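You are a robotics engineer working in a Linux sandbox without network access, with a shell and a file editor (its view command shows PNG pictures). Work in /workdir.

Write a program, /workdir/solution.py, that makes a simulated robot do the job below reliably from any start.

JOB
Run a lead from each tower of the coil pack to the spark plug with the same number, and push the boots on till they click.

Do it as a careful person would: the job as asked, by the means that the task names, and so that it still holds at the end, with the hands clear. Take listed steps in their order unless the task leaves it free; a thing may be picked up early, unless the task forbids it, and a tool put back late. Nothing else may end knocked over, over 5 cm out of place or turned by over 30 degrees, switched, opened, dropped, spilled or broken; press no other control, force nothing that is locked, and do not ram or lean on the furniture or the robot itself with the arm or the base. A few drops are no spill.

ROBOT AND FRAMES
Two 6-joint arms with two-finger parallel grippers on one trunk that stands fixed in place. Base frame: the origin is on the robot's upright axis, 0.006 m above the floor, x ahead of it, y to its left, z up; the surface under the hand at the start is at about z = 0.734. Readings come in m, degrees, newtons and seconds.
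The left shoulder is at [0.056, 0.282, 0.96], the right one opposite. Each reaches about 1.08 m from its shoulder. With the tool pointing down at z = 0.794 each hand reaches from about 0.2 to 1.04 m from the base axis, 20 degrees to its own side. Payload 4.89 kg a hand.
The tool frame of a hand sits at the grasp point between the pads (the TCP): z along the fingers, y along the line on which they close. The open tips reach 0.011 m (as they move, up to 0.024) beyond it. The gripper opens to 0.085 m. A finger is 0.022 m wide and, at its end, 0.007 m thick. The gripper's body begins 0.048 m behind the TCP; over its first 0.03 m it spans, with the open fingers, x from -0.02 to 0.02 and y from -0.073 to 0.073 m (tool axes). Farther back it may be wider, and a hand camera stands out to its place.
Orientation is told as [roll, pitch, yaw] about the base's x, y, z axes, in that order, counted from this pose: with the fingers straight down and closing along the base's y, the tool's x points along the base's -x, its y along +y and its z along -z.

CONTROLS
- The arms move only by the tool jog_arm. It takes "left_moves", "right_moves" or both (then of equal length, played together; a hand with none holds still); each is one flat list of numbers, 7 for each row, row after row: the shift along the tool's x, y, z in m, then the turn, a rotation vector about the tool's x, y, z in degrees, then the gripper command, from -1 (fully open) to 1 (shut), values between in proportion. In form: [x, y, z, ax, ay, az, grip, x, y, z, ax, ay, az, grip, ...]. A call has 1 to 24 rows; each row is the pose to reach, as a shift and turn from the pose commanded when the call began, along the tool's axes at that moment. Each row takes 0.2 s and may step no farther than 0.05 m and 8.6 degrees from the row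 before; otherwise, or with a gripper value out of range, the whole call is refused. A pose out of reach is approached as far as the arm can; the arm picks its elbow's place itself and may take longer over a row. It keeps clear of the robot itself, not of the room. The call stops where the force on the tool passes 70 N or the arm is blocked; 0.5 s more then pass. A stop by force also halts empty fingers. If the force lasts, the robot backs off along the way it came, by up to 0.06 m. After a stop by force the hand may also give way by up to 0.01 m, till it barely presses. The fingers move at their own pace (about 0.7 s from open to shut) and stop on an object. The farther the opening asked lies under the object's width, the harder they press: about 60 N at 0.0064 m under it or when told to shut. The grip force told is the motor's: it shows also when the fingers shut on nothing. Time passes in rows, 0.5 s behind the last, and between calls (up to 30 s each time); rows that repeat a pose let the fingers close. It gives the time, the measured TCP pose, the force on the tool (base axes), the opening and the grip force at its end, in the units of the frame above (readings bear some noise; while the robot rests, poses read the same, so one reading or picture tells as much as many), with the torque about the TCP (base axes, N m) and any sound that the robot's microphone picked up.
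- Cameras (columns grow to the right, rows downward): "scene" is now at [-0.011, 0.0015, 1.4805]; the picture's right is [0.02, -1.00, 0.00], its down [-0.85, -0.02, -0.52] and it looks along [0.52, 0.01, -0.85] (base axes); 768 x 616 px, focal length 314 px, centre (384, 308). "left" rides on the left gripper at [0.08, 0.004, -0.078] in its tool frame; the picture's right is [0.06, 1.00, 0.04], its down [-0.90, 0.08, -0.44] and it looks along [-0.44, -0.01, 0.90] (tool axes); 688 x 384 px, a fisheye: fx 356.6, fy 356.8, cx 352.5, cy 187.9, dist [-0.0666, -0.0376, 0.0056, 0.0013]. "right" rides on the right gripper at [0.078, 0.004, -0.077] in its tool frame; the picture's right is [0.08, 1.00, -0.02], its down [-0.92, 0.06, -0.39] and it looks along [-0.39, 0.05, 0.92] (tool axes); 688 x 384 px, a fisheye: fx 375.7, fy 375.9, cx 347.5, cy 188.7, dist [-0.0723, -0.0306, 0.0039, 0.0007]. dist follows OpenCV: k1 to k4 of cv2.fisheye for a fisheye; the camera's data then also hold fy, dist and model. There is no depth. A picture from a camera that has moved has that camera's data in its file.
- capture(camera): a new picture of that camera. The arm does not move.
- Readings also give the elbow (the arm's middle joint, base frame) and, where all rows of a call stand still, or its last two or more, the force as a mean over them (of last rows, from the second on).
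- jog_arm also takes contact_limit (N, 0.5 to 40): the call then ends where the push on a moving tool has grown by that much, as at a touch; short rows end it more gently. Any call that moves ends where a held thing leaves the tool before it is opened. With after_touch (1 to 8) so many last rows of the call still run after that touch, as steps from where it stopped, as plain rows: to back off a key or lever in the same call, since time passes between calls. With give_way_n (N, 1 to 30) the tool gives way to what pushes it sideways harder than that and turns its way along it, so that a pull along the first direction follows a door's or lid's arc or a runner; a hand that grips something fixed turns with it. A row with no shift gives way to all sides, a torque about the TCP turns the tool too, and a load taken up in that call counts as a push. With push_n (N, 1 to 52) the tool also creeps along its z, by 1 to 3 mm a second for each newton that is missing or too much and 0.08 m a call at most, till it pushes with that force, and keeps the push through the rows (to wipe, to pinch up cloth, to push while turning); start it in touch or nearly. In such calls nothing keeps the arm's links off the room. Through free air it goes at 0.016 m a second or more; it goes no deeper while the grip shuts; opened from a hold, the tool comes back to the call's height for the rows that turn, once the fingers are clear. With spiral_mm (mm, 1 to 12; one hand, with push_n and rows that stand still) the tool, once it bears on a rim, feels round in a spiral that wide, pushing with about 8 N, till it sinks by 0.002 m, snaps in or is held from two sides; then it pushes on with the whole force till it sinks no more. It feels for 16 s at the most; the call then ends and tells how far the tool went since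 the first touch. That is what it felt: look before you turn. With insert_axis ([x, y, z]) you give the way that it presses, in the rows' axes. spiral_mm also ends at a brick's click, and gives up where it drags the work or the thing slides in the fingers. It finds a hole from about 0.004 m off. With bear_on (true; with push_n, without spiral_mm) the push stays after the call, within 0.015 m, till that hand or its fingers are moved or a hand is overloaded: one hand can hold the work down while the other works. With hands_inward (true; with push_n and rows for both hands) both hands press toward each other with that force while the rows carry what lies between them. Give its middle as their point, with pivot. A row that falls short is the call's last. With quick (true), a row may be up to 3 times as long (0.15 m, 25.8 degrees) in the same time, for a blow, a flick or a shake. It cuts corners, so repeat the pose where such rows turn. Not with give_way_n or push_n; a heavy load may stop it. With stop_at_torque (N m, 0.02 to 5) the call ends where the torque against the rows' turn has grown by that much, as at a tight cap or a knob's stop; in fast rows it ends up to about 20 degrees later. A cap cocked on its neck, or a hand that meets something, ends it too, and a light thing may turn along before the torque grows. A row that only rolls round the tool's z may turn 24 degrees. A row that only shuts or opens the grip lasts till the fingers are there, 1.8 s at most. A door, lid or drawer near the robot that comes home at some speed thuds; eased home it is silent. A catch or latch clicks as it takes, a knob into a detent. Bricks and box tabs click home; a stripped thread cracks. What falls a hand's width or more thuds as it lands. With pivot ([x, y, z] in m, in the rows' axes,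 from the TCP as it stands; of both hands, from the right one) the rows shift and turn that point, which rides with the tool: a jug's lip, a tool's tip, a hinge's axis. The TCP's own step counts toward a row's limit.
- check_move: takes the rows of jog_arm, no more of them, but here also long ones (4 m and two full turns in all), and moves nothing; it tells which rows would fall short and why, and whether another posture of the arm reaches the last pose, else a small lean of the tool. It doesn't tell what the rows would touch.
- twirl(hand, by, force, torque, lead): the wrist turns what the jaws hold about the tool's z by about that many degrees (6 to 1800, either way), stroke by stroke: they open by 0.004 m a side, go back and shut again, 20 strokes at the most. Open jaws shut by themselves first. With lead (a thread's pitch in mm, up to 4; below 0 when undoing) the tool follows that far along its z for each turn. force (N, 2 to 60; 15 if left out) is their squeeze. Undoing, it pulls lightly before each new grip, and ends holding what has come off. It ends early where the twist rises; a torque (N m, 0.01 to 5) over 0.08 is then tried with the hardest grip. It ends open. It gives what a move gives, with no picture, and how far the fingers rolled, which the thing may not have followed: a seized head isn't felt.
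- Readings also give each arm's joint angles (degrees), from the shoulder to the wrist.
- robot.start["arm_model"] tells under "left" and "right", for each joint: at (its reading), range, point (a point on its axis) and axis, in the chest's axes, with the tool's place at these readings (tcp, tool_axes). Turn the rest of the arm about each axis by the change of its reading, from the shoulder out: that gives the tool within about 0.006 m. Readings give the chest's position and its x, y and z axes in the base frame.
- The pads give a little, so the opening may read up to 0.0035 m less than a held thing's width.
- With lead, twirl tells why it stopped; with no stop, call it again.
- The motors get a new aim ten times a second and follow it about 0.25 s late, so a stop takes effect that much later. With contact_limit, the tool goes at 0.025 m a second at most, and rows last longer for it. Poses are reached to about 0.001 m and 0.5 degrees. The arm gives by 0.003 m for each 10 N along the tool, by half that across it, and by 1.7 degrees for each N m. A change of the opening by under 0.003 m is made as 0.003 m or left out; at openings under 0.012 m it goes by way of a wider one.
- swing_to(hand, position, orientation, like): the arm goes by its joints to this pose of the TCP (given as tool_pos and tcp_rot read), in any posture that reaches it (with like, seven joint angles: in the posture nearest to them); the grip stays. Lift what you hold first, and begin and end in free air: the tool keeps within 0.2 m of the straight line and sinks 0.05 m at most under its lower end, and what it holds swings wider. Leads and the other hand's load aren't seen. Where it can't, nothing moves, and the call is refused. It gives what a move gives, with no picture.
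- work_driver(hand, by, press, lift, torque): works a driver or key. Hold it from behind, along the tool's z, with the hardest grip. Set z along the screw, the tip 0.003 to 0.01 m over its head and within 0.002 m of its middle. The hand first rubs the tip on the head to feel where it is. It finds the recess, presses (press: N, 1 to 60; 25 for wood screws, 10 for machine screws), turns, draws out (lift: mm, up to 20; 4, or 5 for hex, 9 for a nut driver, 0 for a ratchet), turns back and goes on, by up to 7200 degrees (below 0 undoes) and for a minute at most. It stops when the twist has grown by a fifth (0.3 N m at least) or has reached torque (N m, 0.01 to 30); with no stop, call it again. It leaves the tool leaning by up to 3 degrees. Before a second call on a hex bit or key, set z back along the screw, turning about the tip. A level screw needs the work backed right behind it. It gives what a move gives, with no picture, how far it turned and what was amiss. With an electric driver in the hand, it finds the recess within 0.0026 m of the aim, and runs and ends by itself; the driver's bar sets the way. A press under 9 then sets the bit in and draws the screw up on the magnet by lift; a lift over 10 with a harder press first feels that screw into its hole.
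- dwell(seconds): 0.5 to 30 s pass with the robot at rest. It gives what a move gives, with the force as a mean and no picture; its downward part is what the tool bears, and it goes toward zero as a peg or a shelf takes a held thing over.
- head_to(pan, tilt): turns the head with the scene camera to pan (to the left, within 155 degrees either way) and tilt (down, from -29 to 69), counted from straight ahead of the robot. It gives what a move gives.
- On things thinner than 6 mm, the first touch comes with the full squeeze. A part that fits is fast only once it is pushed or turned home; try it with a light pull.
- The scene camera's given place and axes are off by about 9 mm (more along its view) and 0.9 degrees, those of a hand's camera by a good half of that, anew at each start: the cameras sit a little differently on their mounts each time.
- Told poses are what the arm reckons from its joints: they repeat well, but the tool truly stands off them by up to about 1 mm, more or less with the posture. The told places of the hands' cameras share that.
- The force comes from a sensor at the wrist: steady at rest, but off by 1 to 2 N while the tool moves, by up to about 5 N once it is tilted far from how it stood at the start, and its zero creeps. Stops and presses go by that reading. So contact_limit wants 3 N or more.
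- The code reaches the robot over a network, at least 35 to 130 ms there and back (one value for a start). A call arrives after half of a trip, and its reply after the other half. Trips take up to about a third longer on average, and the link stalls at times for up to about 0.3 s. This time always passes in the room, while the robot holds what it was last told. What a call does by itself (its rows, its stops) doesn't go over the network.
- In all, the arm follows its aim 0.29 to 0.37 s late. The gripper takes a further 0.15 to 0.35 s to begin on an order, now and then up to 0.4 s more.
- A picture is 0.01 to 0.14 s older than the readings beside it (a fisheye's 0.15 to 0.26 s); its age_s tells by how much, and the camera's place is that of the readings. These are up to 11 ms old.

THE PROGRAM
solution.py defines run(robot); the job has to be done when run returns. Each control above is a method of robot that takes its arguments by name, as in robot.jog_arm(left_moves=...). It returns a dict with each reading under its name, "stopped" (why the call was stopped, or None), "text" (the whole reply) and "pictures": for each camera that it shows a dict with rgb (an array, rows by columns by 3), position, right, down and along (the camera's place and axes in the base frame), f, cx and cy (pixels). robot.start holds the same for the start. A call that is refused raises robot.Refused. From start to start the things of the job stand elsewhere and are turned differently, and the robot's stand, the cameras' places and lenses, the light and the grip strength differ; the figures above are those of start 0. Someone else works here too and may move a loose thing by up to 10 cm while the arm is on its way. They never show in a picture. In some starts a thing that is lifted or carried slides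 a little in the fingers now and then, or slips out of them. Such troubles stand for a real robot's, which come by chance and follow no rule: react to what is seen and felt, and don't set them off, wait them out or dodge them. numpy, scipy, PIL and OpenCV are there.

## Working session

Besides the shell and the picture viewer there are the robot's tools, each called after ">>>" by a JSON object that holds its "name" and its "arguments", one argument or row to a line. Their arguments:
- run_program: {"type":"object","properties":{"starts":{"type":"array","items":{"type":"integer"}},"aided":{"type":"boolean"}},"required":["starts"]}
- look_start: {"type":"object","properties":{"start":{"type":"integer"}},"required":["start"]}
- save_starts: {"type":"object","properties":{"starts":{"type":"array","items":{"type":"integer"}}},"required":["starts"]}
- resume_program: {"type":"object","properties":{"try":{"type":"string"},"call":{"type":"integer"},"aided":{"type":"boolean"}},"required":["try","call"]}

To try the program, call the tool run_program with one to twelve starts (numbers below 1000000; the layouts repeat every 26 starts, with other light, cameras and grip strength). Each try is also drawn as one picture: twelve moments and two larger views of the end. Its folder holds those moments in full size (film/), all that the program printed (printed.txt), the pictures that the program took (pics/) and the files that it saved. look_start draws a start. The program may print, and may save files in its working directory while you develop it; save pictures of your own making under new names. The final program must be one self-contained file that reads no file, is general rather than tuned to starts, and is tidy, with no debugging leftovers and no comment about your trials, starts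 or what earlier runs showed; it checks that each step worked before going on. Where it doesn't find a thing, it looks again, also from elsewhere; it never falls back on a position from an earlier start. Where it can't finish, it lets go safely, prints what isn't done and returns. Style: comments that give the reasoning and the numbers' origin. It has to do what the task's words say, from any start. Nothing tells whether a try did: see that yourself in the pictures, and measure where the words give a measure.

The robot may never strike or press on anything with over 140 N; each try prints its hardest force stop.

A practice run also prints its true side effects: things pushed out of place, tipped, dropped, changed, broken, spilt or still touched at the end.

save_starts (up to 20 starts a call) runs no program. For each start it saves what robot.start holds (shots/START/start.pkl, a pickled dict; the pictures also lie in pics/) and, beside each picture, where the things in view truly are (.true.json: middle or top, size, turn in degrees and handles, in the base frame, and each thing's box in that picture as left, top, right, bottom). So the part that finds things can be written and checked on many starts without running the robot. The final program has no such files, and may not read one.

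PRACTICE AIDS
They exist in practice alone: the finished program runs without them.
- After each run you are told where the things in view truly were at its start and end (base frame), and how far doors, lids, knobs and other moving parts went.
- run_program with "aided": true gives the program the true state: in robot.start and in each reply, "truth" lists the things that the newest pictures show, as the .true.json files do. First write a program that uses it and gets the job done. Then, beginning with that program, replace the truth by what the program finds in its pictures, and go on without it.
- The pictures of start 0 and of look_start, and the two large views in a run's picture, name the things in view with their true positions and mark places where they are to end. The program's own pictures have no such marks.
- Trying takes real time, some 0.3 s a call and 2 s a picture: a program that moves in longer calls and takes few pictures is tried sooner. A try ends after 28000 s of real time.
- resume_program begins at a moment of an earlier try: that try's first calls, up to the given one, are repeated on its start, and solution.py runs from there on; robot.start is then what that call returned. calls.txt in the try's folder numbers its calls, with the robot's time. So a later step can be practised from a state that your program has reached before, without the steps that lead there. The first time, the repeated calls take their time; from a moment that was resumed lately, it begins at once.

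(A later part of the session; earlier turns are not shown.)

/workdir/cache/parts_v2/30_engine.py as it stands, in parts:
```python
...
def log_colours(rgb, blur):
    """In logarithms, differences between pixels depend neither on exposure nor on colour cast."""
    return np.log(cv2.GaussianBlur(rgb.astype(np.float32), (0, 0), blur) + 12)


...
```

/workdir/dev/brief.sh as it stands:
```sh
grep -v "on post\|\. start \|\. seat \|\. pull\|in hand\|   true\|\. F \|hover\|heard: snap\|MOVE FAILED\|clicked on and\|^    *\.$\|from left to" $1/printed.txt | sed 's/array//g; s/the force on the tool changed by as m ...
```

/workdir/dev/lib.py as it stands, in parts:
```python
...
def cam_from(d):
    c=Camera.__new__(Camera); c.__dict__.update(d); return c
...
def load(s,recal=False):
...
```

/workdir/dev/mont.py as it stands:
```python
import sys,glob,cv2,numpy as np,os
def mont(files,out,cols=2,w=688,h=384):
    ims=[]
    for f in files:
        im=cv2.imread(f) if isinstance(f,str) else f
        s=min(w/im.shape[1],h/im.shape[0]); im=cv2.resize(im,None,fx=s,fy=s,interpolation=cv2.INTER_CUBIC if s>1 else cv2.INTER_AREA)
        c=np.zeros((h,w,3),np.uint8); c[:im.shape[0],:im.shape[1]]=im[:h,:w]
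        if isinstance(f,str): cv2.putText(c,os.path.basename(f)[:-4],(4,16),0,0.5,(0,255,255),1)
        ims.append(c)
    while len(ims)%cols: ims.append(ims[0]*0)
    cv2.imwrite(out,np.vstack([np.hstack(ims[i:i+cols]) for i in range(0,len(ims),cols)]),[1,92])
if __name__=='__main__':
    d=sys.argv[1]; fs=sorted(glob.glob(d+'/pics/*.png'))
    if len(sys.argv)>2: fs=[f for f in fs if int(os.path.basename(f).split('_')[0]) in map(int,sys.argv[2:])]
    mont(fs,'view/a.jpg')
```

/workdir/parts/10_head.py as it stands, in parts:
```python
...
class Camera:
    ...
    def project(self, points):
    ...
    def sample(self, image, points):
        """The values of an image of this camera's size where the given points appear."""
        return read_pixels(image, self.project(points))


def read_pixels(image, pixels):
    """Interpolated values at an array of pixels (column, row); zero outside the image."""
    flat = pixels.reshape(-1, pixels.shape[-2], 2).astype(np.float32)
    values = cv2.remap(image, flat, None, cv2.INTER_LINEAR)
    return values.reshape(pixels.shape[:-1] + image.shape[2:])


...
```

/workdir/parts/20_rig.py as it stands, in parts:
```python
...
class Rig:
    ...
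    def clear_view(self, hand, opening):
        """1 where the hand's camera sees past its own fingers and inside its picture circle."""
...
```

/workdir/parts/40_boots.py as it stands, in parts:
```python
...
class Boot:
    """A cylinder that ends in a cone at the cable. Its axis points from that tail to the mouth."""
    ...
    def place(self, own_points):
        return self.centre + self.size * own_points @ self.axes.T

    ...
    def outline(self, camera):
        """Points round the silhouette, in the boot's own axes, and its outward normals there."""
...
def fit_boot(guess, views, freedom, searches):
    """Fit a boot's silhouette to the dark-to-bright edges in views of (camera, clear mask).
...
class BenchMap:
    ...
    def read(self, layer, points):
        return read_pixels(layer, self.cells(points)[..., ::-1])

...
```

```bash
cd /workdir; cat > dev/short.sh <<'EOF'
for r in "$@"; do echo "##### $r"; sh dev/brief.sh runs/$r 400 | grep -v " L \|widths\|moves\|ready" | sed "s/=== survey \([0-9]*\) robot \([0-9]*\) real \([0-9]*\) MB \([0-9]*\)/#\1 t\2/; s/'//g; s/ True/ B/g; s/ False/ c/g; s/0\././g; s/ \]/]/g; s/\[ /[/g; s/^ \. //; s/seated \(.\)[a-z]* \([0-9-]* [0-9-]* [0-9.-]*\).*/s\1 \2;/" | tr '\n' ' ' | sed 's/ #/\n#/g' | cut -c1-${W:-330}; echo; done
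EOF
sh dev/short.sh 020_start26 020_start35 020_start30 020_start31 020_start32; cat > dev/maps.py <<'EOF'
import sys,glob; sys.path.insert(0,'/workdir/dev')
from mont import mont
f=sorted(glob.glob(f'/workdir/runs/{sys.argv[1]}/map*.png'))
if len(sys.argv)>2: f=f[int(sys.argv[2]):int(sys.argv[3])+1]
mont(f,'/workdir/view/'+(sys.argv[4] if len(sys.argv)>4 else 'a')+'.jpg',3,560,196)
EOF
python3 dev/maps.py 020_start26 0 11; grep "=== survey" runs/020_start32/printed.txt | tail -1
```

```text
##### 020_start26
#0 t36 step 0 [left [-.167 .088 .01] 105 [0 0] c] [[-.177 .148] 105]
#1 t91 step 0 [left [-.19 .193 .009] 107 0 0 B right [-.117 -.337 .009] -84 0 0 B] [[-.153 .155] 97 [-.174 -.379] -94]
#2 t142 step 0 [right [-.246 -.444 .009] -71 [-16 0] B] [[-.141 -.541] -61] REPLY 173.6 None [heard: thud thud] [right [-.1363 -.5385 .0495] [.9 .1 -.5] .0564]
#3 t191 step 1 [left [-.259 .252 .009] 112 [16 0] B] [[-.164 .272] 82]
#4 t240 step 1 [left [-.171 .273 .009] 84 0 0 B right [-.216 -.261 .009] -96 0 0 B] [[-.168 .29] 79 [-.259 -.238] -101]
#5 t290 step 1 [left [-.079 -.019 .004] 115 [0 0] c] [[-.219 -.079] 120]
#6 t342 step 2 [left [-.168 .291 .009] 80 0 0 B right [-.259 -.237 .009] -100 0 0 B] [[-.168 .351] 80 [-.259 -.177] -100]
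#7 t393 step 0 [right [-.129 -.24 .011] -72 [0 0] B] [[-.129 -.26] -97]
#8 t438 step 0 [right [-.128 -.26 .009] -88 [0 0] B] [[-.128 -.28] -118]
#9 t484 step 1 [left [-.125 .089 .009] 77 0 0 B right [-.129 -.281 .009] -98 0 0 B] [[-.128 .162] 62 [-.226 -.194] -113]
#10 t536 step 0 [left [-.158 .008 .004] 96 [0 0] c] [[-.078 .088] 81]
#11 t584 step 2 [left [-.007 .227 .012] 44 [-16 0] B] [[-.091 .289] 64]
#12 t632 step 0 [left [-.06 .229 .009] 85 0 0 B right [-.157 -.297 .009] -101 0 0 B] [[-.265 .085] 110 [-.131 -.433] -76]
#13 t686 step 0 [left [-.265 .086 .01] 110 0 0 B right [-.133 -.433 .009] -77 0 0 B] None sl 1 31 31.0; sr 1 32 28.8;
#14 t788 step 0 [left [-.162 .029 .004] 94 [0 0] c] [[-.182 .049] 89]
#15 t833 step 0 [left [-.08 .298 .009] 51 0 0 B right [-.208 -.047 .009] -115 0 0 B] [[-.171 .126] 61 [-.237 -.236] -105]
#16 t885 step 0 [left [-.171 .127 .009] 61 0 0 B right [-.236 -.235 .009] -104 0 0 B] None sl 1 32 3.2; sr 1 47 29.0;
#17 t990 step 0 [left [-.168 .351 .009] 80 0 0 B right [-.259 -.176 .009] -100 0 0 B] None sl 1 57 3.5; sr 1 42 29.6;
#18 t1100 step None None None
#19 t1128 step None None None
#20 t1159 step None None None not finished no lead was found that a hand can take; no boot is fast on: plug 2 tower 2 

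##### 020_start35
#0 t33 step 2 [left [-.103 .108 .009] -107 [0 10] B] [[-.074 .285] -107]
#1 t91 step 1 [left [-.073 .29 .009] 75 0 0 B right [-.121 -.24 .018] -92 0 0 B] [[-.245 .062] 95 [-.109 -.453] -72]
#2 t142 step 2 [left [-.189 -.096 .004] 105 [0 0] c] [[-.269 -.096] 105] REPLY 158.0 stopped in row 4 left hand: CONTACT [] [left [-.1885 -.0961 .0243] [-.1 .4 .6] .0203]
#3 t189 step 2 [left [-.304 -.007 .009] 106 0 0 B right [-.144 -.517 .008] -73 0 0 B] [[-.284 -.087] 106 [-.124 -.597] -73]
#4 t239 step 1 [left [-.297 .05 .009] 113 [8 0] B] [[-.235 .07] 103]
#5 t285 step 1 [left [-.238 .07 .009] 102 0 0 B right [-.112 -.45 .008] -72 0 0 B] None the boot has slid in the right hand sl 1 15 29.5; sr 1 22 29.9;
#6 t378 step 1 [left [-.299 -.093 .01] 113 0 0 B right [-.136 -.601 .01] -76 0 0 B] [[-.289 -.113] 113 [-.126 -.621] -76]
#7 t427 step 1 [left [-.289 -.113 .01] 112 0 0 B right [-.126 -.62 .011] -74 0 0 B] None sl 1 36 29.5; sr 1 31 28.6;
#8 t526 step None None None
#9 t553 step None None None
#10 t586 step None None None not finished no lead was found that a hand can take; no boot is fast on: plug 2 tower 2 plug 4 tower 4 

##### 020_start30
#0 t35 step 0 [left [-.104 .014 .01] 56 [0 0] c] [[-.144 .034] 66]
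#1 t86 step 0 [left [-.129 .077 .009] 72 0 0 B right [-.125 -.443 .009] -76 0 0 B] [[-.268 .021] 92 [-.086 -.467] -56]
#2 t136 step 0 [right [-.021 -.466 .008] 80 [0 0] B] [[-.121 -.506] 105]
#3 t185 step 2 [left [-.068 -.193 .01] 59 [0 0] c] [[-.138 -.193] 74]
#4 t229 step 2 [left [-.133 -.148 .009] 82 0 0 B right [-.156 -.52 .009] -90 0 0 B] None sl 1 22 29.1; sr 1 23 29.0;
#5 t323 step 0 [left [-.27 .02 .009] 96 0 0 B right [-.088 -.471 .009] -56 0 0 B] None the boot has slid in the left hand sl 0 62 25.7; sr 1 14 29.1;
#6 t418 REPLY 437.5 None [heard: pop] [right [-.0667 -.3791 .0771] [.2 .6 .6] .0175] laying the lead down to take it anew REPLY 447.8 None [heard: thud] [right [-.1002 -.3784 .195] [-.3 .4 -.2] .0175]
#7 t484 step 1 [left [-.128 -.057 .009] 75 0 0 B right [-.22 -.579 .009] -93 0 0 B] [[-.141 .146] 80 [-.187 -.382] -88]
#8 t534 step 0 [left [-.208 .148 .009] 83 0 0 B right [-.236 -.384 .009] -92 0 0 B] [[-.068 .227] 63 [-.276 -.264] -112]
#9 t586 step 1 [left [-.071 .227 .008] 66 0 0 B right [-.282 -.262 .009] -111 0 0 B] [[-.062 .216] 71 [-.23 -.29] -106]
#10 t635 step 0 [left [-.073 .173 .009] 70 [-5 0] c] [[-.075 .193] 90]
#11 t677 step 2 [left [-.321 -.125 .009] 28 [0 0] B] [[-.281 -.165] 58]
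#12 t719 step 2 [left [-.281 -.166 .009] 47 [0 0] B] [[-.251 -.186] 72]
#13 t761 step 2 [left [-.143 .287 .011] 134 0 0 B right [-.252 -.187 .009] -122 0 0 B] None sl 1 19 28.1; sr 1 25 28.8;
#14 t858 step 1 [left [-.095 .094 .007] 78 [0 0] c] [[-.085 .194] 83]
#15 t904 step 1 [right [-.294 -.224 .011] 41 [0 0] B] [[-.274 -.244] 51]
#16 t944 step 1 [left [-.044 .234 .011] 74 0 0 B right [-.257 -.251 .009] -120 0 0 B] None sl 1 18 28.4; sr 1 24 29.1;
#17 t1038 step 0 [left [-.139 .146 .009] 80 0 0 B right [-.188 -.383 .009] -90 0 0 B] None sl 1 15 29.7; sr 1 20 29.4;
#18 t1128 done: all four leads are clicked on at both ends 

##### 020_start31
#0 t39 step 1 [left [-.203 .023 .009] 96 0 0 B right [-.065 -.491 .01] -67 0 0 B] [[-.198 .091] 86 [-.151 -.439] -77]
#1 t97 step 2 [right [-.256 -.315 .009] -70 [-16 0] B] [[-.132 -.331] -50]
#2 t146 step 2 [left [-.197 .171 .01] 67 0 0 B right [-.14 -.336 .011] -55 0 0 B] [[-.223 .332] 57 [-.254 -.177] -65]
#3 t197 step 3 [left [-.222 .333 .008] 57 0 0 B right [-.255 -.178 .009] -66 0 0 B] [[-.212 .353] 57 [-.245 -.158] -66]
#4 t246 step 0 [right [-.091 -.057 .005] -127 [0 0] c] [[-.151 -.057] -107] REPLY 26.8 stopped in row 4 right hand: CONTACT [] [right [-.0911 -.0566 .0245] [. -.2 .8] .02]
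#5 t294 step 1 [left [-.198 .091 .01] 88 0 0 B right [-.15 -.441 .01] -81 0 0 B] [[-.208 .071] 88 [-.16 -.461] -81]
#6 t344 step 0 [right [-.111 -.039 .006] -121 [0 0] c] [[-.131 -.019] -101]
#7 t392 step 1 [left [-.207 .072 .009] 89 0 0 B right [-.16 -.461 .01] -83 0 0 B] [[-.217 .052] 89 [-.17 -.481] -83]
#8 t443 step 0 [left [-.217 .052 .01] 89 0 0 B right [-.17 -.481 .01] -85 0 0 B] [[-.24 -.011] 94 [-.146 -.538] -80]
#9 t494 step 0 [left [-.122 .05 .01] 79 [0 0] c] [[-.142 .07] 84]
#10 t539 step 0 [left [-.136 .116 .01] 85 0 0 B right [-.166 -.26 .009] -92 0 0 B] [[-.194 .25] 75 [-.288 -.115] -102] REPLY 568.2 stopped in row 18 left hand: CONTACT [] [left [-.1942 .2501 .0317] [.4 -.1 .7] .0189 right [-.2881 -.1141 .0308] [-1. -.8 1.9] .0185]
#11 t592 step 2 [left [-.24 -.011 .009] 95 0 0 B right [-.146 -.538 .01] -81 0 0 B] [[-.196 .092] 90 [-.149 -.441] -86]
#12 t644 step 3 [right [-.054 -.217 .01] -85 [0 0] c] [[-.124 -.217] -95]
#13 t691 step 2 [left [-.101 .261 .01] 91 0 0 B right [-.128 -.274 .009] -92 0 0 B] None sl 1 51 27.6; sr 1 19 28.9;
#14 t793 step 0 [left [-.196 .092 .009] 91 0 0 B right [-.148 -.442 .01] -87 0 0 B] None sl 1 19 28.2; sr 1 11 28.6;
#15 t889 step 0 [left [-.244 .053 .004] 83 [0 0] c] [[-.204 .113] 93]
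#16 t934 step 0 [left [-.213 .356 .009] 57 0 0 B right [-.241 -.161 .009] -75 0 0 B] [[-.233 .356] 57 [-.261 -.161] -75]
#17 t982 step 1 [left [-.2 .112 .004] 91 [0 0] c] [[-.23 .112] 81]
#18 t1026 step 1 [right [-.22 -.002 .006] -84 [0 0] c] [[-.24 -.002] -89]
#19 t1069 step 1 [left [-.171 .311 .009] 72 0 0 B right [-.241 -.057 .009] -91 0 0 B] None sl 1 20 27.7; sr 1 16 29.3;
#20 t1168 step 0 [left [-.234 .359 .008] 61 0 0 B right [-.262 -.16 .009] -75 0 0 B] None sl 1 48 28.8; sr 1 15 29.3;
#21 t1270 done: all four leads are clicked on at both ends 

##### 020_start32
#0 t35 step 2 [left [-.129 -.271 .009] 92 0 0 B right [-.074 -.64 .009] -77 0 0 B] [[-.235 -.274] 97 [-.148 -.637] -72]
#1 t93 step 2 [left [-.098 -.022 .007] 109 [0 0] c] [[-.228 -.042] 99]
#2 t142 step 1 [left [-.086 .083 .01] 84 [0 0] c] [[-.266 .063] 99]
#3 t193 step 1 [right [-.096 -.393 .009] -77 [16 0] B] [[-.131 -.593] -87]
#4 t244 step 3 [left [-.211 -.069 .009] 104 0 0 B right [-.125 -.594 .009] -86 0 0 B] [[-.274 -.014] 109 [-.142 -.529] -81] REPLY 271.1 None [heard: thud] [left [-.2736 -.0137 .0291] [-.8 .1 .] .0177 right [-.1428 -.5302 .0288] [-. -.1 .1] .0177]
#5 t294 step 3 [left [-.235 -.274 .009] 99 0 0 B right [-.148 -.637 .009] -72 0 0 B] [[-.255 -.274] 99 [-.168 -.637] -72] REPLY 315.6 stopped in row 17 right hand: the held thing left the tool; the commanded pose is now the measured one [] [left [-.2364 -.2719 .1063] [-.8 -.4 -1.1] .0177 right [-.1481 -.6371 .1076] [.4 .2 -.6] .
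#6 t342 step 3 [left [-.239 -.273 .009] 102 0 0 B right [-.154 -.637 .009] -74 0 0 B] [[-.259 -.273] 102 [-.174 -.637] -74]
#7 t392 step 1 [right [-.076 -.234 .004] -62 [0 0] c] [[-.126 -.254] -72]
#8 t435 step 0 [left [-.196 -.099 .004] 80 [0 0] c] [[-.096 -.079] 95]
#9 t482 step 0 [right [-.109 -.321 .011] -110 [0 0] c] [[-.239 -.361] -135] REPLY 508.6 stopped in row 4 right hand: CONTACT [] [right [-.2385 -.361 .0308] [.8 .2 2.3] .006]
#10 t532 step 1 [left [-.194 .115 .009] 86 0 0 B right [-.269 -.391 .009] -138 0 0 B] [[-.246 .157] 91 [-.277 -.354] -133]
#11 t583 step 0 [left [-.248 .157 .009] 85 0 0 B right [-.277 -.354 .012] -133 0 0 B] [[-.106 .175] 80 [-.18 -.332] -138] REPLY 611.5 stopped in row 18 right hand: CONTACT [] [left [-.1051 .175 .0317] [-1.2 -.1 .3] .0177 right [-.1793 -.3322 .0325] [-.1 -.9 .] .0172]
#12 t635 step 2 [left [-.249 -.001 .009] 91 0 0 B right [-.137 -.512 .009] -61 0 0 B] [[-.263 -.095] 81 [-.243 -.618] -71] REPLY 663.2 stopped in row 18 left hand: CONTACT [] [left [-.2616 -.0943 .0332] [.5 .2 3.] .0177 right [-.2425 -.6177 .0306] [-.4 -.5 -.9] .0172]
#13 t685 step 3 [left [-.259 -.275 .009] 102 0 0 B right [-.173 -.639 .01] -75 0 0 B] None sl 1 17 3.4; sr 1 20 29.0;
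#14 t781 step 1 [right [-.216 -.375 .009] -110 [0 0] B] [[-.226 -.535] -85]
#15 t831 step 0 [right [-.17 -.417 .01] -118 [0 0] c] [[-.13 -.397] -148]
#16 t878 step 0 [left [-.131 .063 .012] 62 0 0 B right [-.145 -.444 .009] -113 0 0 B] [[-.251 .103] 62 [-.265 -.404] -113] REPLY 905.6 stopped in row 18 right hand: CONTACT [] [left [-.2508 .1029 .0294] [-1.3 .4 -.1] .0177 right [-.2645 -.4041 .0308] [.3 -.2 1.4] .0177]
#17 t929 step 0 [right [-.24 -.365 .009] -115 [0 0] c] [[-.1 -.585] -100]
#18 t984 step 0 [right [-.238 -.477 .005] -102 [0 0] c] [[-.218 -.477] -107]
#19 t1028 step 0 [left [-.206 .007 .01] 94 0 0 B right [-.226 -.522 .009] -104 0 0 B] None sl 1 27 3.3; sr 1 23 29.2;
#20 t1125 step 0 [left [-.304 -.15 .009] 103 0 0 B right [-.107 -.627 .009] -101 0 0 B] None sl 1 24 3.1; sr 1 21 29.0;
#21 t1224 step 0 [left [-.244 -.1 .01] 72 0 0 B right [-.241 -.619 .01] -71 0 0 B] None sl 1 27 3.1; sr 1 22 28.8;
#22 t1320 done: all four leads are clicked on at both ends 

=== survey 22 robot 1320 real 2015 MB 377
```

View /workdir/view/a.jpg

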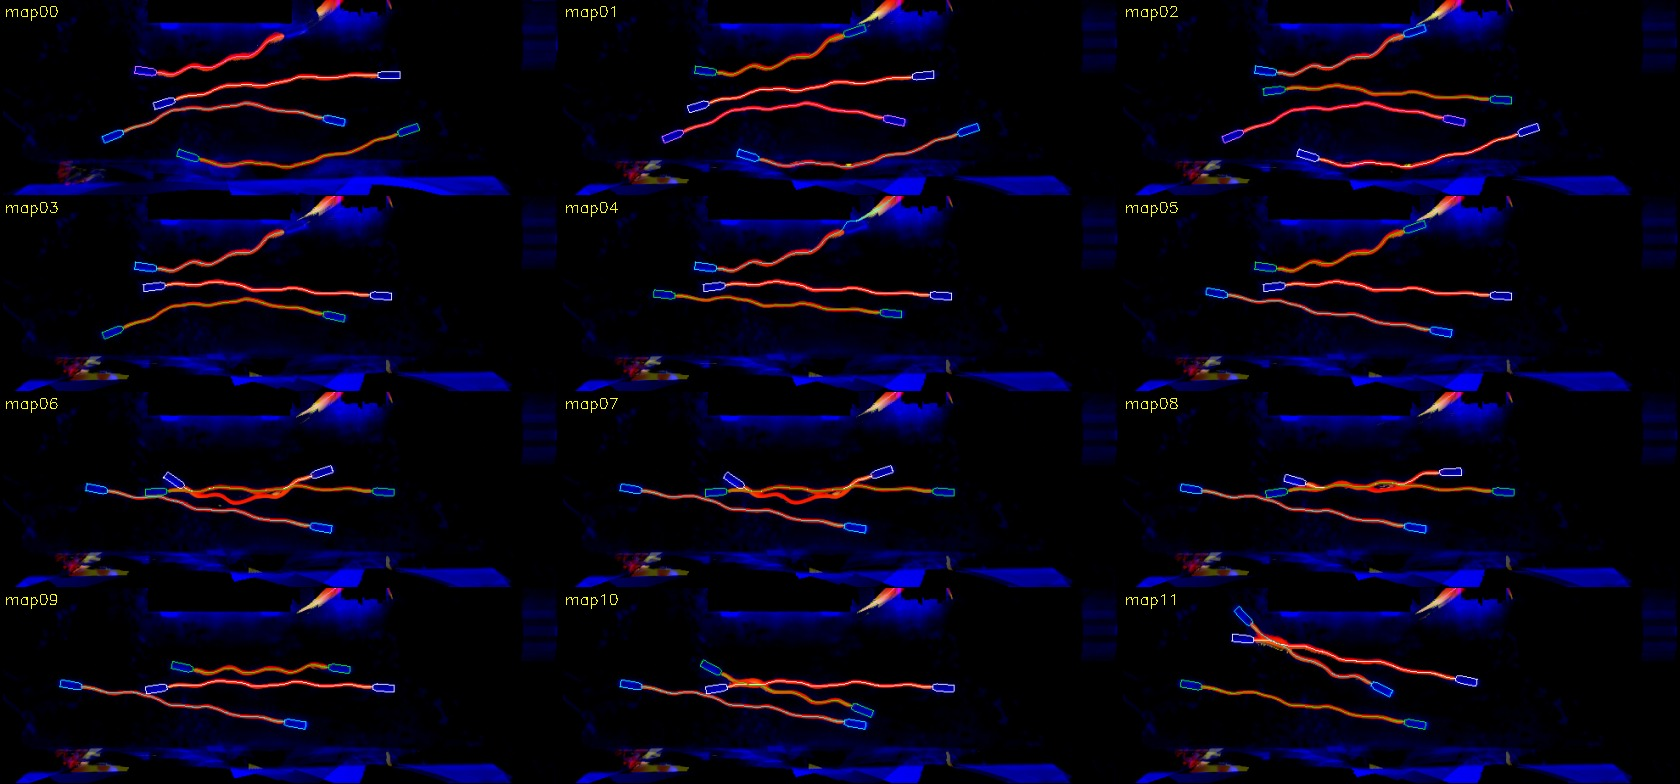

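```bash
cd /workdir && grep -B14 -A4 "passed its limit" runs/020_start29/printed.txt | cut -c1-150; awk '/survey 5/,/survey 6/' runs/020_start30/printed.txt | grep -v " [FL] \|right\|pull" | cut -c1-130; cat > dev/t20.py <<'EOF'
exec(open('/workdir/dev/lib.py').read())
ims=[]
for a in sys.argv[1:]:
    r,k=a.split(':'); H=pickle.load(open(f'runs/{r}/hand.pkl','rb')); k=int(k)
    g=Boot(*H[k]['guess'])
    for h in (H[k-2],H[k]):
        c=cam_from(h['cam']); rig=Rig.__new__(Rig); rig.mount=lambda hand:c; cl=rig.clear_view(c.name,h['width'])
        b,f=fit_boot(g,[(c,cl)],np.array([0.005, 0.0001, 0.003, 0.002, 0.1, 0.001]),(0.006, 0.003, 0.001))
        p=c.project(g.centre).astype(int)-(60,115); im=cv2.resize(((c.rgb[p[1]:p[1]+210,p[0]:p[0]+120,::-1]/255)**.7*255).astype(np.uint8),None,fx=2.3,fy=2.3,interpolation=cv2.INTER_CUBIC)
        for bb,col in ((g,(0,255,0)),(b,(0,0,255))):
            px=c.project(bb.place(bb.outline(c)[0]))
            for q,s in zip(px,read_pixels(cl,px)):
                if s>.99: cv2.circle(im,((q-p+.5)*2.3).astype(int),1,col,-1)
        ims.append(im)
mont(ims,'view/a.jpg',6,276,480)
EOF
python3 dev/t20.py 020_start30:6 020_start35:3; grep -c "has slid" runs/020_*/printed.txt; grep -B3 "has slid" runs/020_start35/printed.txt
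```

```text
  . hover left [-0.0001  0.0004  0.    ] 0.92
  . hover right [ 0.0001 -0.      0.    ] 0.96
  . widths [0.018, 0.018] [array([0.1878, 0.7776, 0.    ]), array([-0.3588, -0.6335,  0.2   ])]
=== survey 1 robot 90 real 124 MB 377
  . L 0.486 (0.486, 0.0, 1.2) [(array([-0.169,  0.098,  0.009]), 72), (array([-0.112, -0.407,  0.009]), -59)]
  . L 0.489 (0.489, 0.0, 1.0) [(array([-0.292,  0.106,  0.009]), 101), (array([-0.298, -0.419,  0.009]), -105)]
  . L 0.488 (0.488, 0.0, 1.4) [(array([-0.222,  0.196,  0.009]), 92), (array([-0.208, -0.339,  0.009]), -89)]
  . L 0.331 (0.331, 0.0, 1.9) [(array([-0.114, -0.077,  0.01 ]), 120), (array([ 0.007, -0.422,  0.01 ]), -100)]
  . ready [(0, 0), (2, 0), (1, 0)] waiting [3]
  . moves [(0.007, 0, 2), (0.004, 2, 2), (0.074, 3, 1)]
  . step 2 [('left', array([-0.222,  0.196,  0.009]), 92, (0, 0), True), ('right', array([-0.208, -0.339,  0.009]), -89, (0, 0), True)] [(array([-0.24
  . hover left [0.0002 0.0006 0.    ] 0.92
  . hover right [-0.0004 -0.0007  0.    ] 0.96
  . widths [0.018, 0.018] [array([-0.0502,  0.2179, -0.5   ]), array([ 0.0737, -0.1207,  0.3   ])]
  . REPLY 116.4 stopped in row 18 (left hand): the force on the tool passed its limit at 70 N (the readings are from after the [] [('left', array([-0.
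  . MOVE FAILED 116.4 [('left', array([-0.2425,  0.1957,  0.029 ]), array([ 0.   ,  0.001,  0.005,  0.   , -0.1  , -0.   ])), ('right', array([-0.2279
=== survey 2 robot 138 real 184 MB 377
  . L 0.488 (0.488, 0.0, 1.1) [(array([-0.165,  0.109,  0.009]), 78), (array([-0.112, -0.408,  0.01 ]), -65)]
  . L 0.489 (0.489, 0.0, 1.2) [(array([-0.292,  0.106,  0.009]), 100), (array([-0.298, -0.419,  0.009]), -106)]
=== survey 5 robot 323 real 442 MB 377
  . ready [(0, 0), (2, 1), (1, 2)] waiting []
  . hover left [0.0003 0.0005 0.    ] 0.98
  . widths [0.0175, 0.0175] [array([ 0.4632, -0.4421,  0.5   ]), array([-0.265 ,  0.4688,  0.5   ])]
  . in hand left [-0.0006 -0.0003  0.0166] [-0.9996  0.0036  0.0288] 0.984 0.92
  . in hand left [ 0.0013 -0.0003  0.0212] [-0.9957  0.0035  0.0921] 0.36 0.56
the boot has slid in the left hand
  . start left -0.4 [ 0.   0.  -0.6] [0.6 0.7]
  . start left 3.8 [ 0.0267 -0.1982  0.1   ] [0.8 0.4]
  . start left 7.8 [ 0.2305  0.5356 -0.4   ] [-0.   0.3]
  . start left 11.9 [ 0.1181  0.6213 -0.4   ] [-0.   0.2]
  . seat left 13.9 [ 0.2116 -0.0724 -0.5   ]
  . seat left 16.3 [-1.9687 -0.3663  0.9   ]
  . seat left 18.0 [-4.5131 -0.2048  2.4   ]
  . seat left 19.4 [-7.17    0.0425  4.5   ]
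  . seat left 23.0 [-5.14   -0.7938  2.9   ]
  . seat left 24.3 [-6.9261  0.479   4.1   ]
  . seat left 25.7 [-11.0406  -1.1856   3.9   ]
  . seat left 25.7 [-18.0624   1.5005   3.7   ]
  . seat left 25.8 [-22.9585   1.1432   2.7   ]
  . seat left 25.8 [-31.0182  -0.4478   2.6   ]
  . seat left 25.7 [-36.2328   0.0601   3.5   ]
  . seat left 25.7 [-41.3048   2.5044   2.9   ]
  . seat left 25.7 [-49.8868   1.0449   1.4   ]
  . seat left 26.0 [-54.5123   0.9259   0.5   ]
  . seat left 26.0 [-56.9309   0.9026   0.6   ]
  . seat left 26.0 [-59.7859   1.1231   1.2   ]
  . seat left 26.0 [-62.4729  -0.6517   1.7   ]
  . seated left 0 62 25.7 [-6.9093  2.6003  1.5   ]
  . on post [-0.     -0.04    0.0599] -0.064 0.0
  . on post [-0.     -0.1201  0.0599] -0.072 0.88
  . on post [-0.0005 -0.3791  0.06  ] -0.073 0.9
  . on post [-0.0005 -0.2989  0.06  ] -0.072 0.9
=== survey 6 robot 418 real 605 MB 377
runs/020_start26/printed.txt:0
runs/020_start27/printed.txt:0
runs/020_start29/printed.txt:1
runs/020_start30/printed.txt:1
runs/020_start31/printed.txt:0
runs/020_start32/printed.txt:0
runs/020_start35/printed.txt:1
runs/020_start44/printed.txt:0
  . pull 0.5439 [0.0689 3.8007 0.    ]
  . in hand left [ 0.0005 -0.      0.0176] [-0.9999  0.0005 -0.0154] 0.96 1.0
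  . in hand right [0.0003 0.0002 0.0154] [-0.9992 -0.0008 -0.0405] 0.67 0.97
the boot has slid in the right hand
```

View /workdir/view/a.jpg

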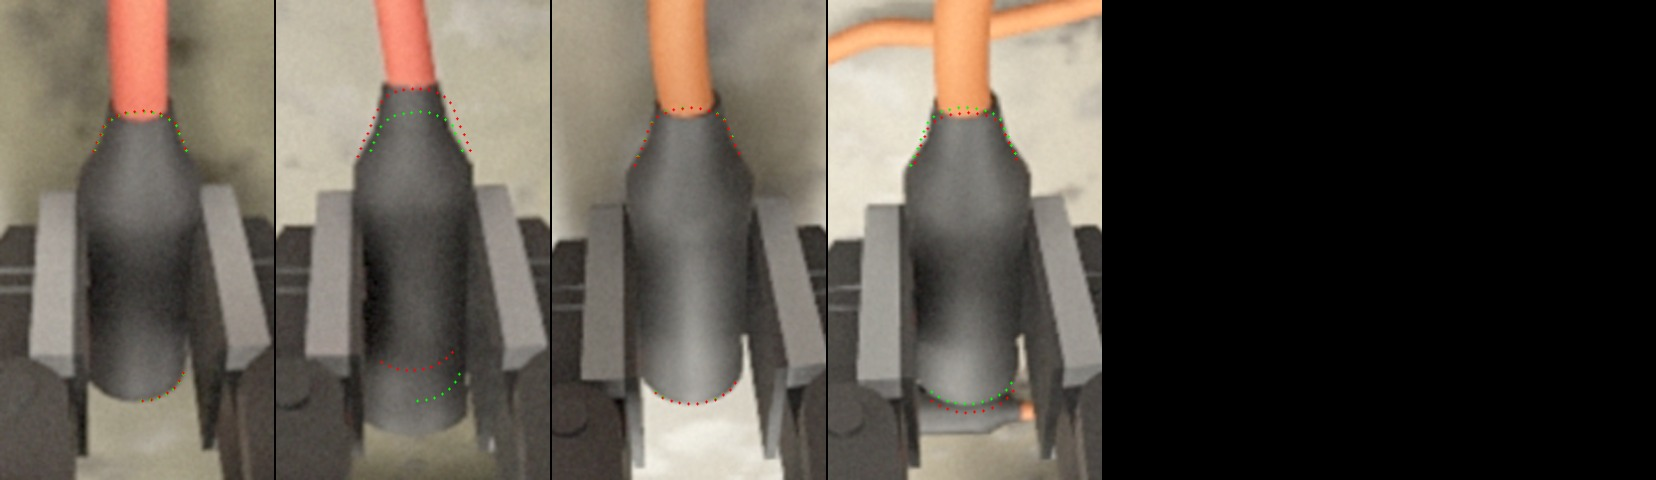

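```bash
cd /workdir && cat > dev/t21.py <<'EOF'
exec(open('/workdir/dev/lib.py').read())
def cable_end(camera,boot):
    marks=np.arange(-0.015,0.015,0.0002)
    strip=boot.tail-marks[:,None,None]*boot.axis+np.outer((-.001,0,.001),Y)
    red=camera.sample(log_colours(camera.rgb,1.5),strip).mean(1)@(1,-.5,-.5)
    g=red[8:]-red[:-8]
    return marks[4+g.argmax()],g.max()
for f in sorted(glob.glob('runs/0[12][05-9]_*/hand.pkl')):
    H=pickle.load(open(f,'rb')); o=[]; first={}
    for k,h in enumerate(H):
        c=cam_from(h['cam'])
        if h['guess'] is None or ('args' in h and h['args'][0][0]<.004): first[c.name]=c; continue
        g=Boot(*h['guess']); a,b=cable_end(first[c.name],g),cable_end(c,g); o.append(f"{(b[0]-a[0])*1e3:.1f}"+(f'[{k}]' if abs(b[0]-a[0])>.0011 else '')+('?' if min(a[1],b[1])<.3 else ''))
    print(f[5:-9],*o)
EOF
python3 dev/t21.py
```

```text
015_start12 0.0 0.0 -0.6 -0.4 -0.6 0.0 -0.6 -0.4
015_start19 -0.4 -2.0[3] 0.0 0.0 -0.2 0.0 -0.4 0.0
015_start2 -0.4 0.0 -0.2 0.0 -0.6 -0.4 -0.2 -0.4 -0.6 -0.4
015_start9 -0.2 0.4 -0.2 -0.6 -0.2 0.0
020_start26 -0.2 -0.2 -0.2 0.0 -0.6 -0.2
020_start27 -0.2 0.0 0.0 0.8 -0.6 -0.2 -0.4 -0.8
020_start29 0.0 -0.2 -0.2 -0.2 -0.2 0.0 -0.2 -0.2
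020_start30 0.0 0.0 5.0[6] -0.2 -0.4 -0.4 -0.4 -0.4 -0.4 -0.2
020_start31 0.0 0.0 -0.4 -0.2 -0.2 0.6 -0.2 -0.2
020_start32 0.4 0.0 -0.2 -0.2 0.8 -1.0 -0.2 -0.2
020_start35 0.0 -0.2 -0.2 0.0
020_start44 -0.2 0.0 -0.2 0.0 -0.2 0.0 -0.2 0.0
```

```bash
cd /workdir && ls . parts dev runs 2>/dev/null | head -120 && wc -l parts/*.py && df -h . | tail -1
```

```text
.:
cache
dev
parts
pics
runs
shots
solution.py
start0
view

dev:
base.py
brief.sh
build.sh
cal0.py
e1.py
e2.py
e3.py
e4.py
e5.py
e6.py
ed.py
geo.py
geo2.py
lib.py
maps.py
mont.py
montage.py
resume.py
rough.py
rough2.py
short.sh
t1.py
t10.py
t11.py
t12.py
t13.py
t14.py
t15.py
t16.py
t17.py
t18.py
t19.py
t2.py
t20.py
t21.py
t3.py
t4.py
t5.py
t6.py
t7.py
t8.py
t9.py
tail.py
x.py

parts:
10_head.py
20_rig.py
30_engine.py
35_labels.py
40_boots.py
45_leads.py
50_plan.py
60_work.py

runs:
003_start0
004_start0
005_start0
008_start0
008_start12
008_start25
009_start0
010_start0
011_start0
011_start1
011_start10
011_start12
011_start2
011_start3
011_start4
011_start5
011_start6
011_start7
011_start8
011_start9
012_start11
012_start13
012_start14
012_start15
012_start16
012_start17
012_start18
012_start19
012_start20
012_start21
012_start22
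012_start23
013_start24
014_start1
014_start11
014_start2
014_start7
015_start0
015_start1
015_start10
015_start12
015_start19
015_start2
015_start3
015_start4
015_start5
015_start6
015_start8
015_start9
016_start9
017_start9
018_start14
  182 parts/10_head.py
  178 parts/20_rig.py
  142 parts/30_engine.py
   81 parts/35_labels.py
  240 parts/40_boots.py
  129 parts/45_leads.py
  276 parts/50_plan.py
  475 parts/60_work.py
 1703 total
/dev/vda        252G  8.3G   73G  11% /
```

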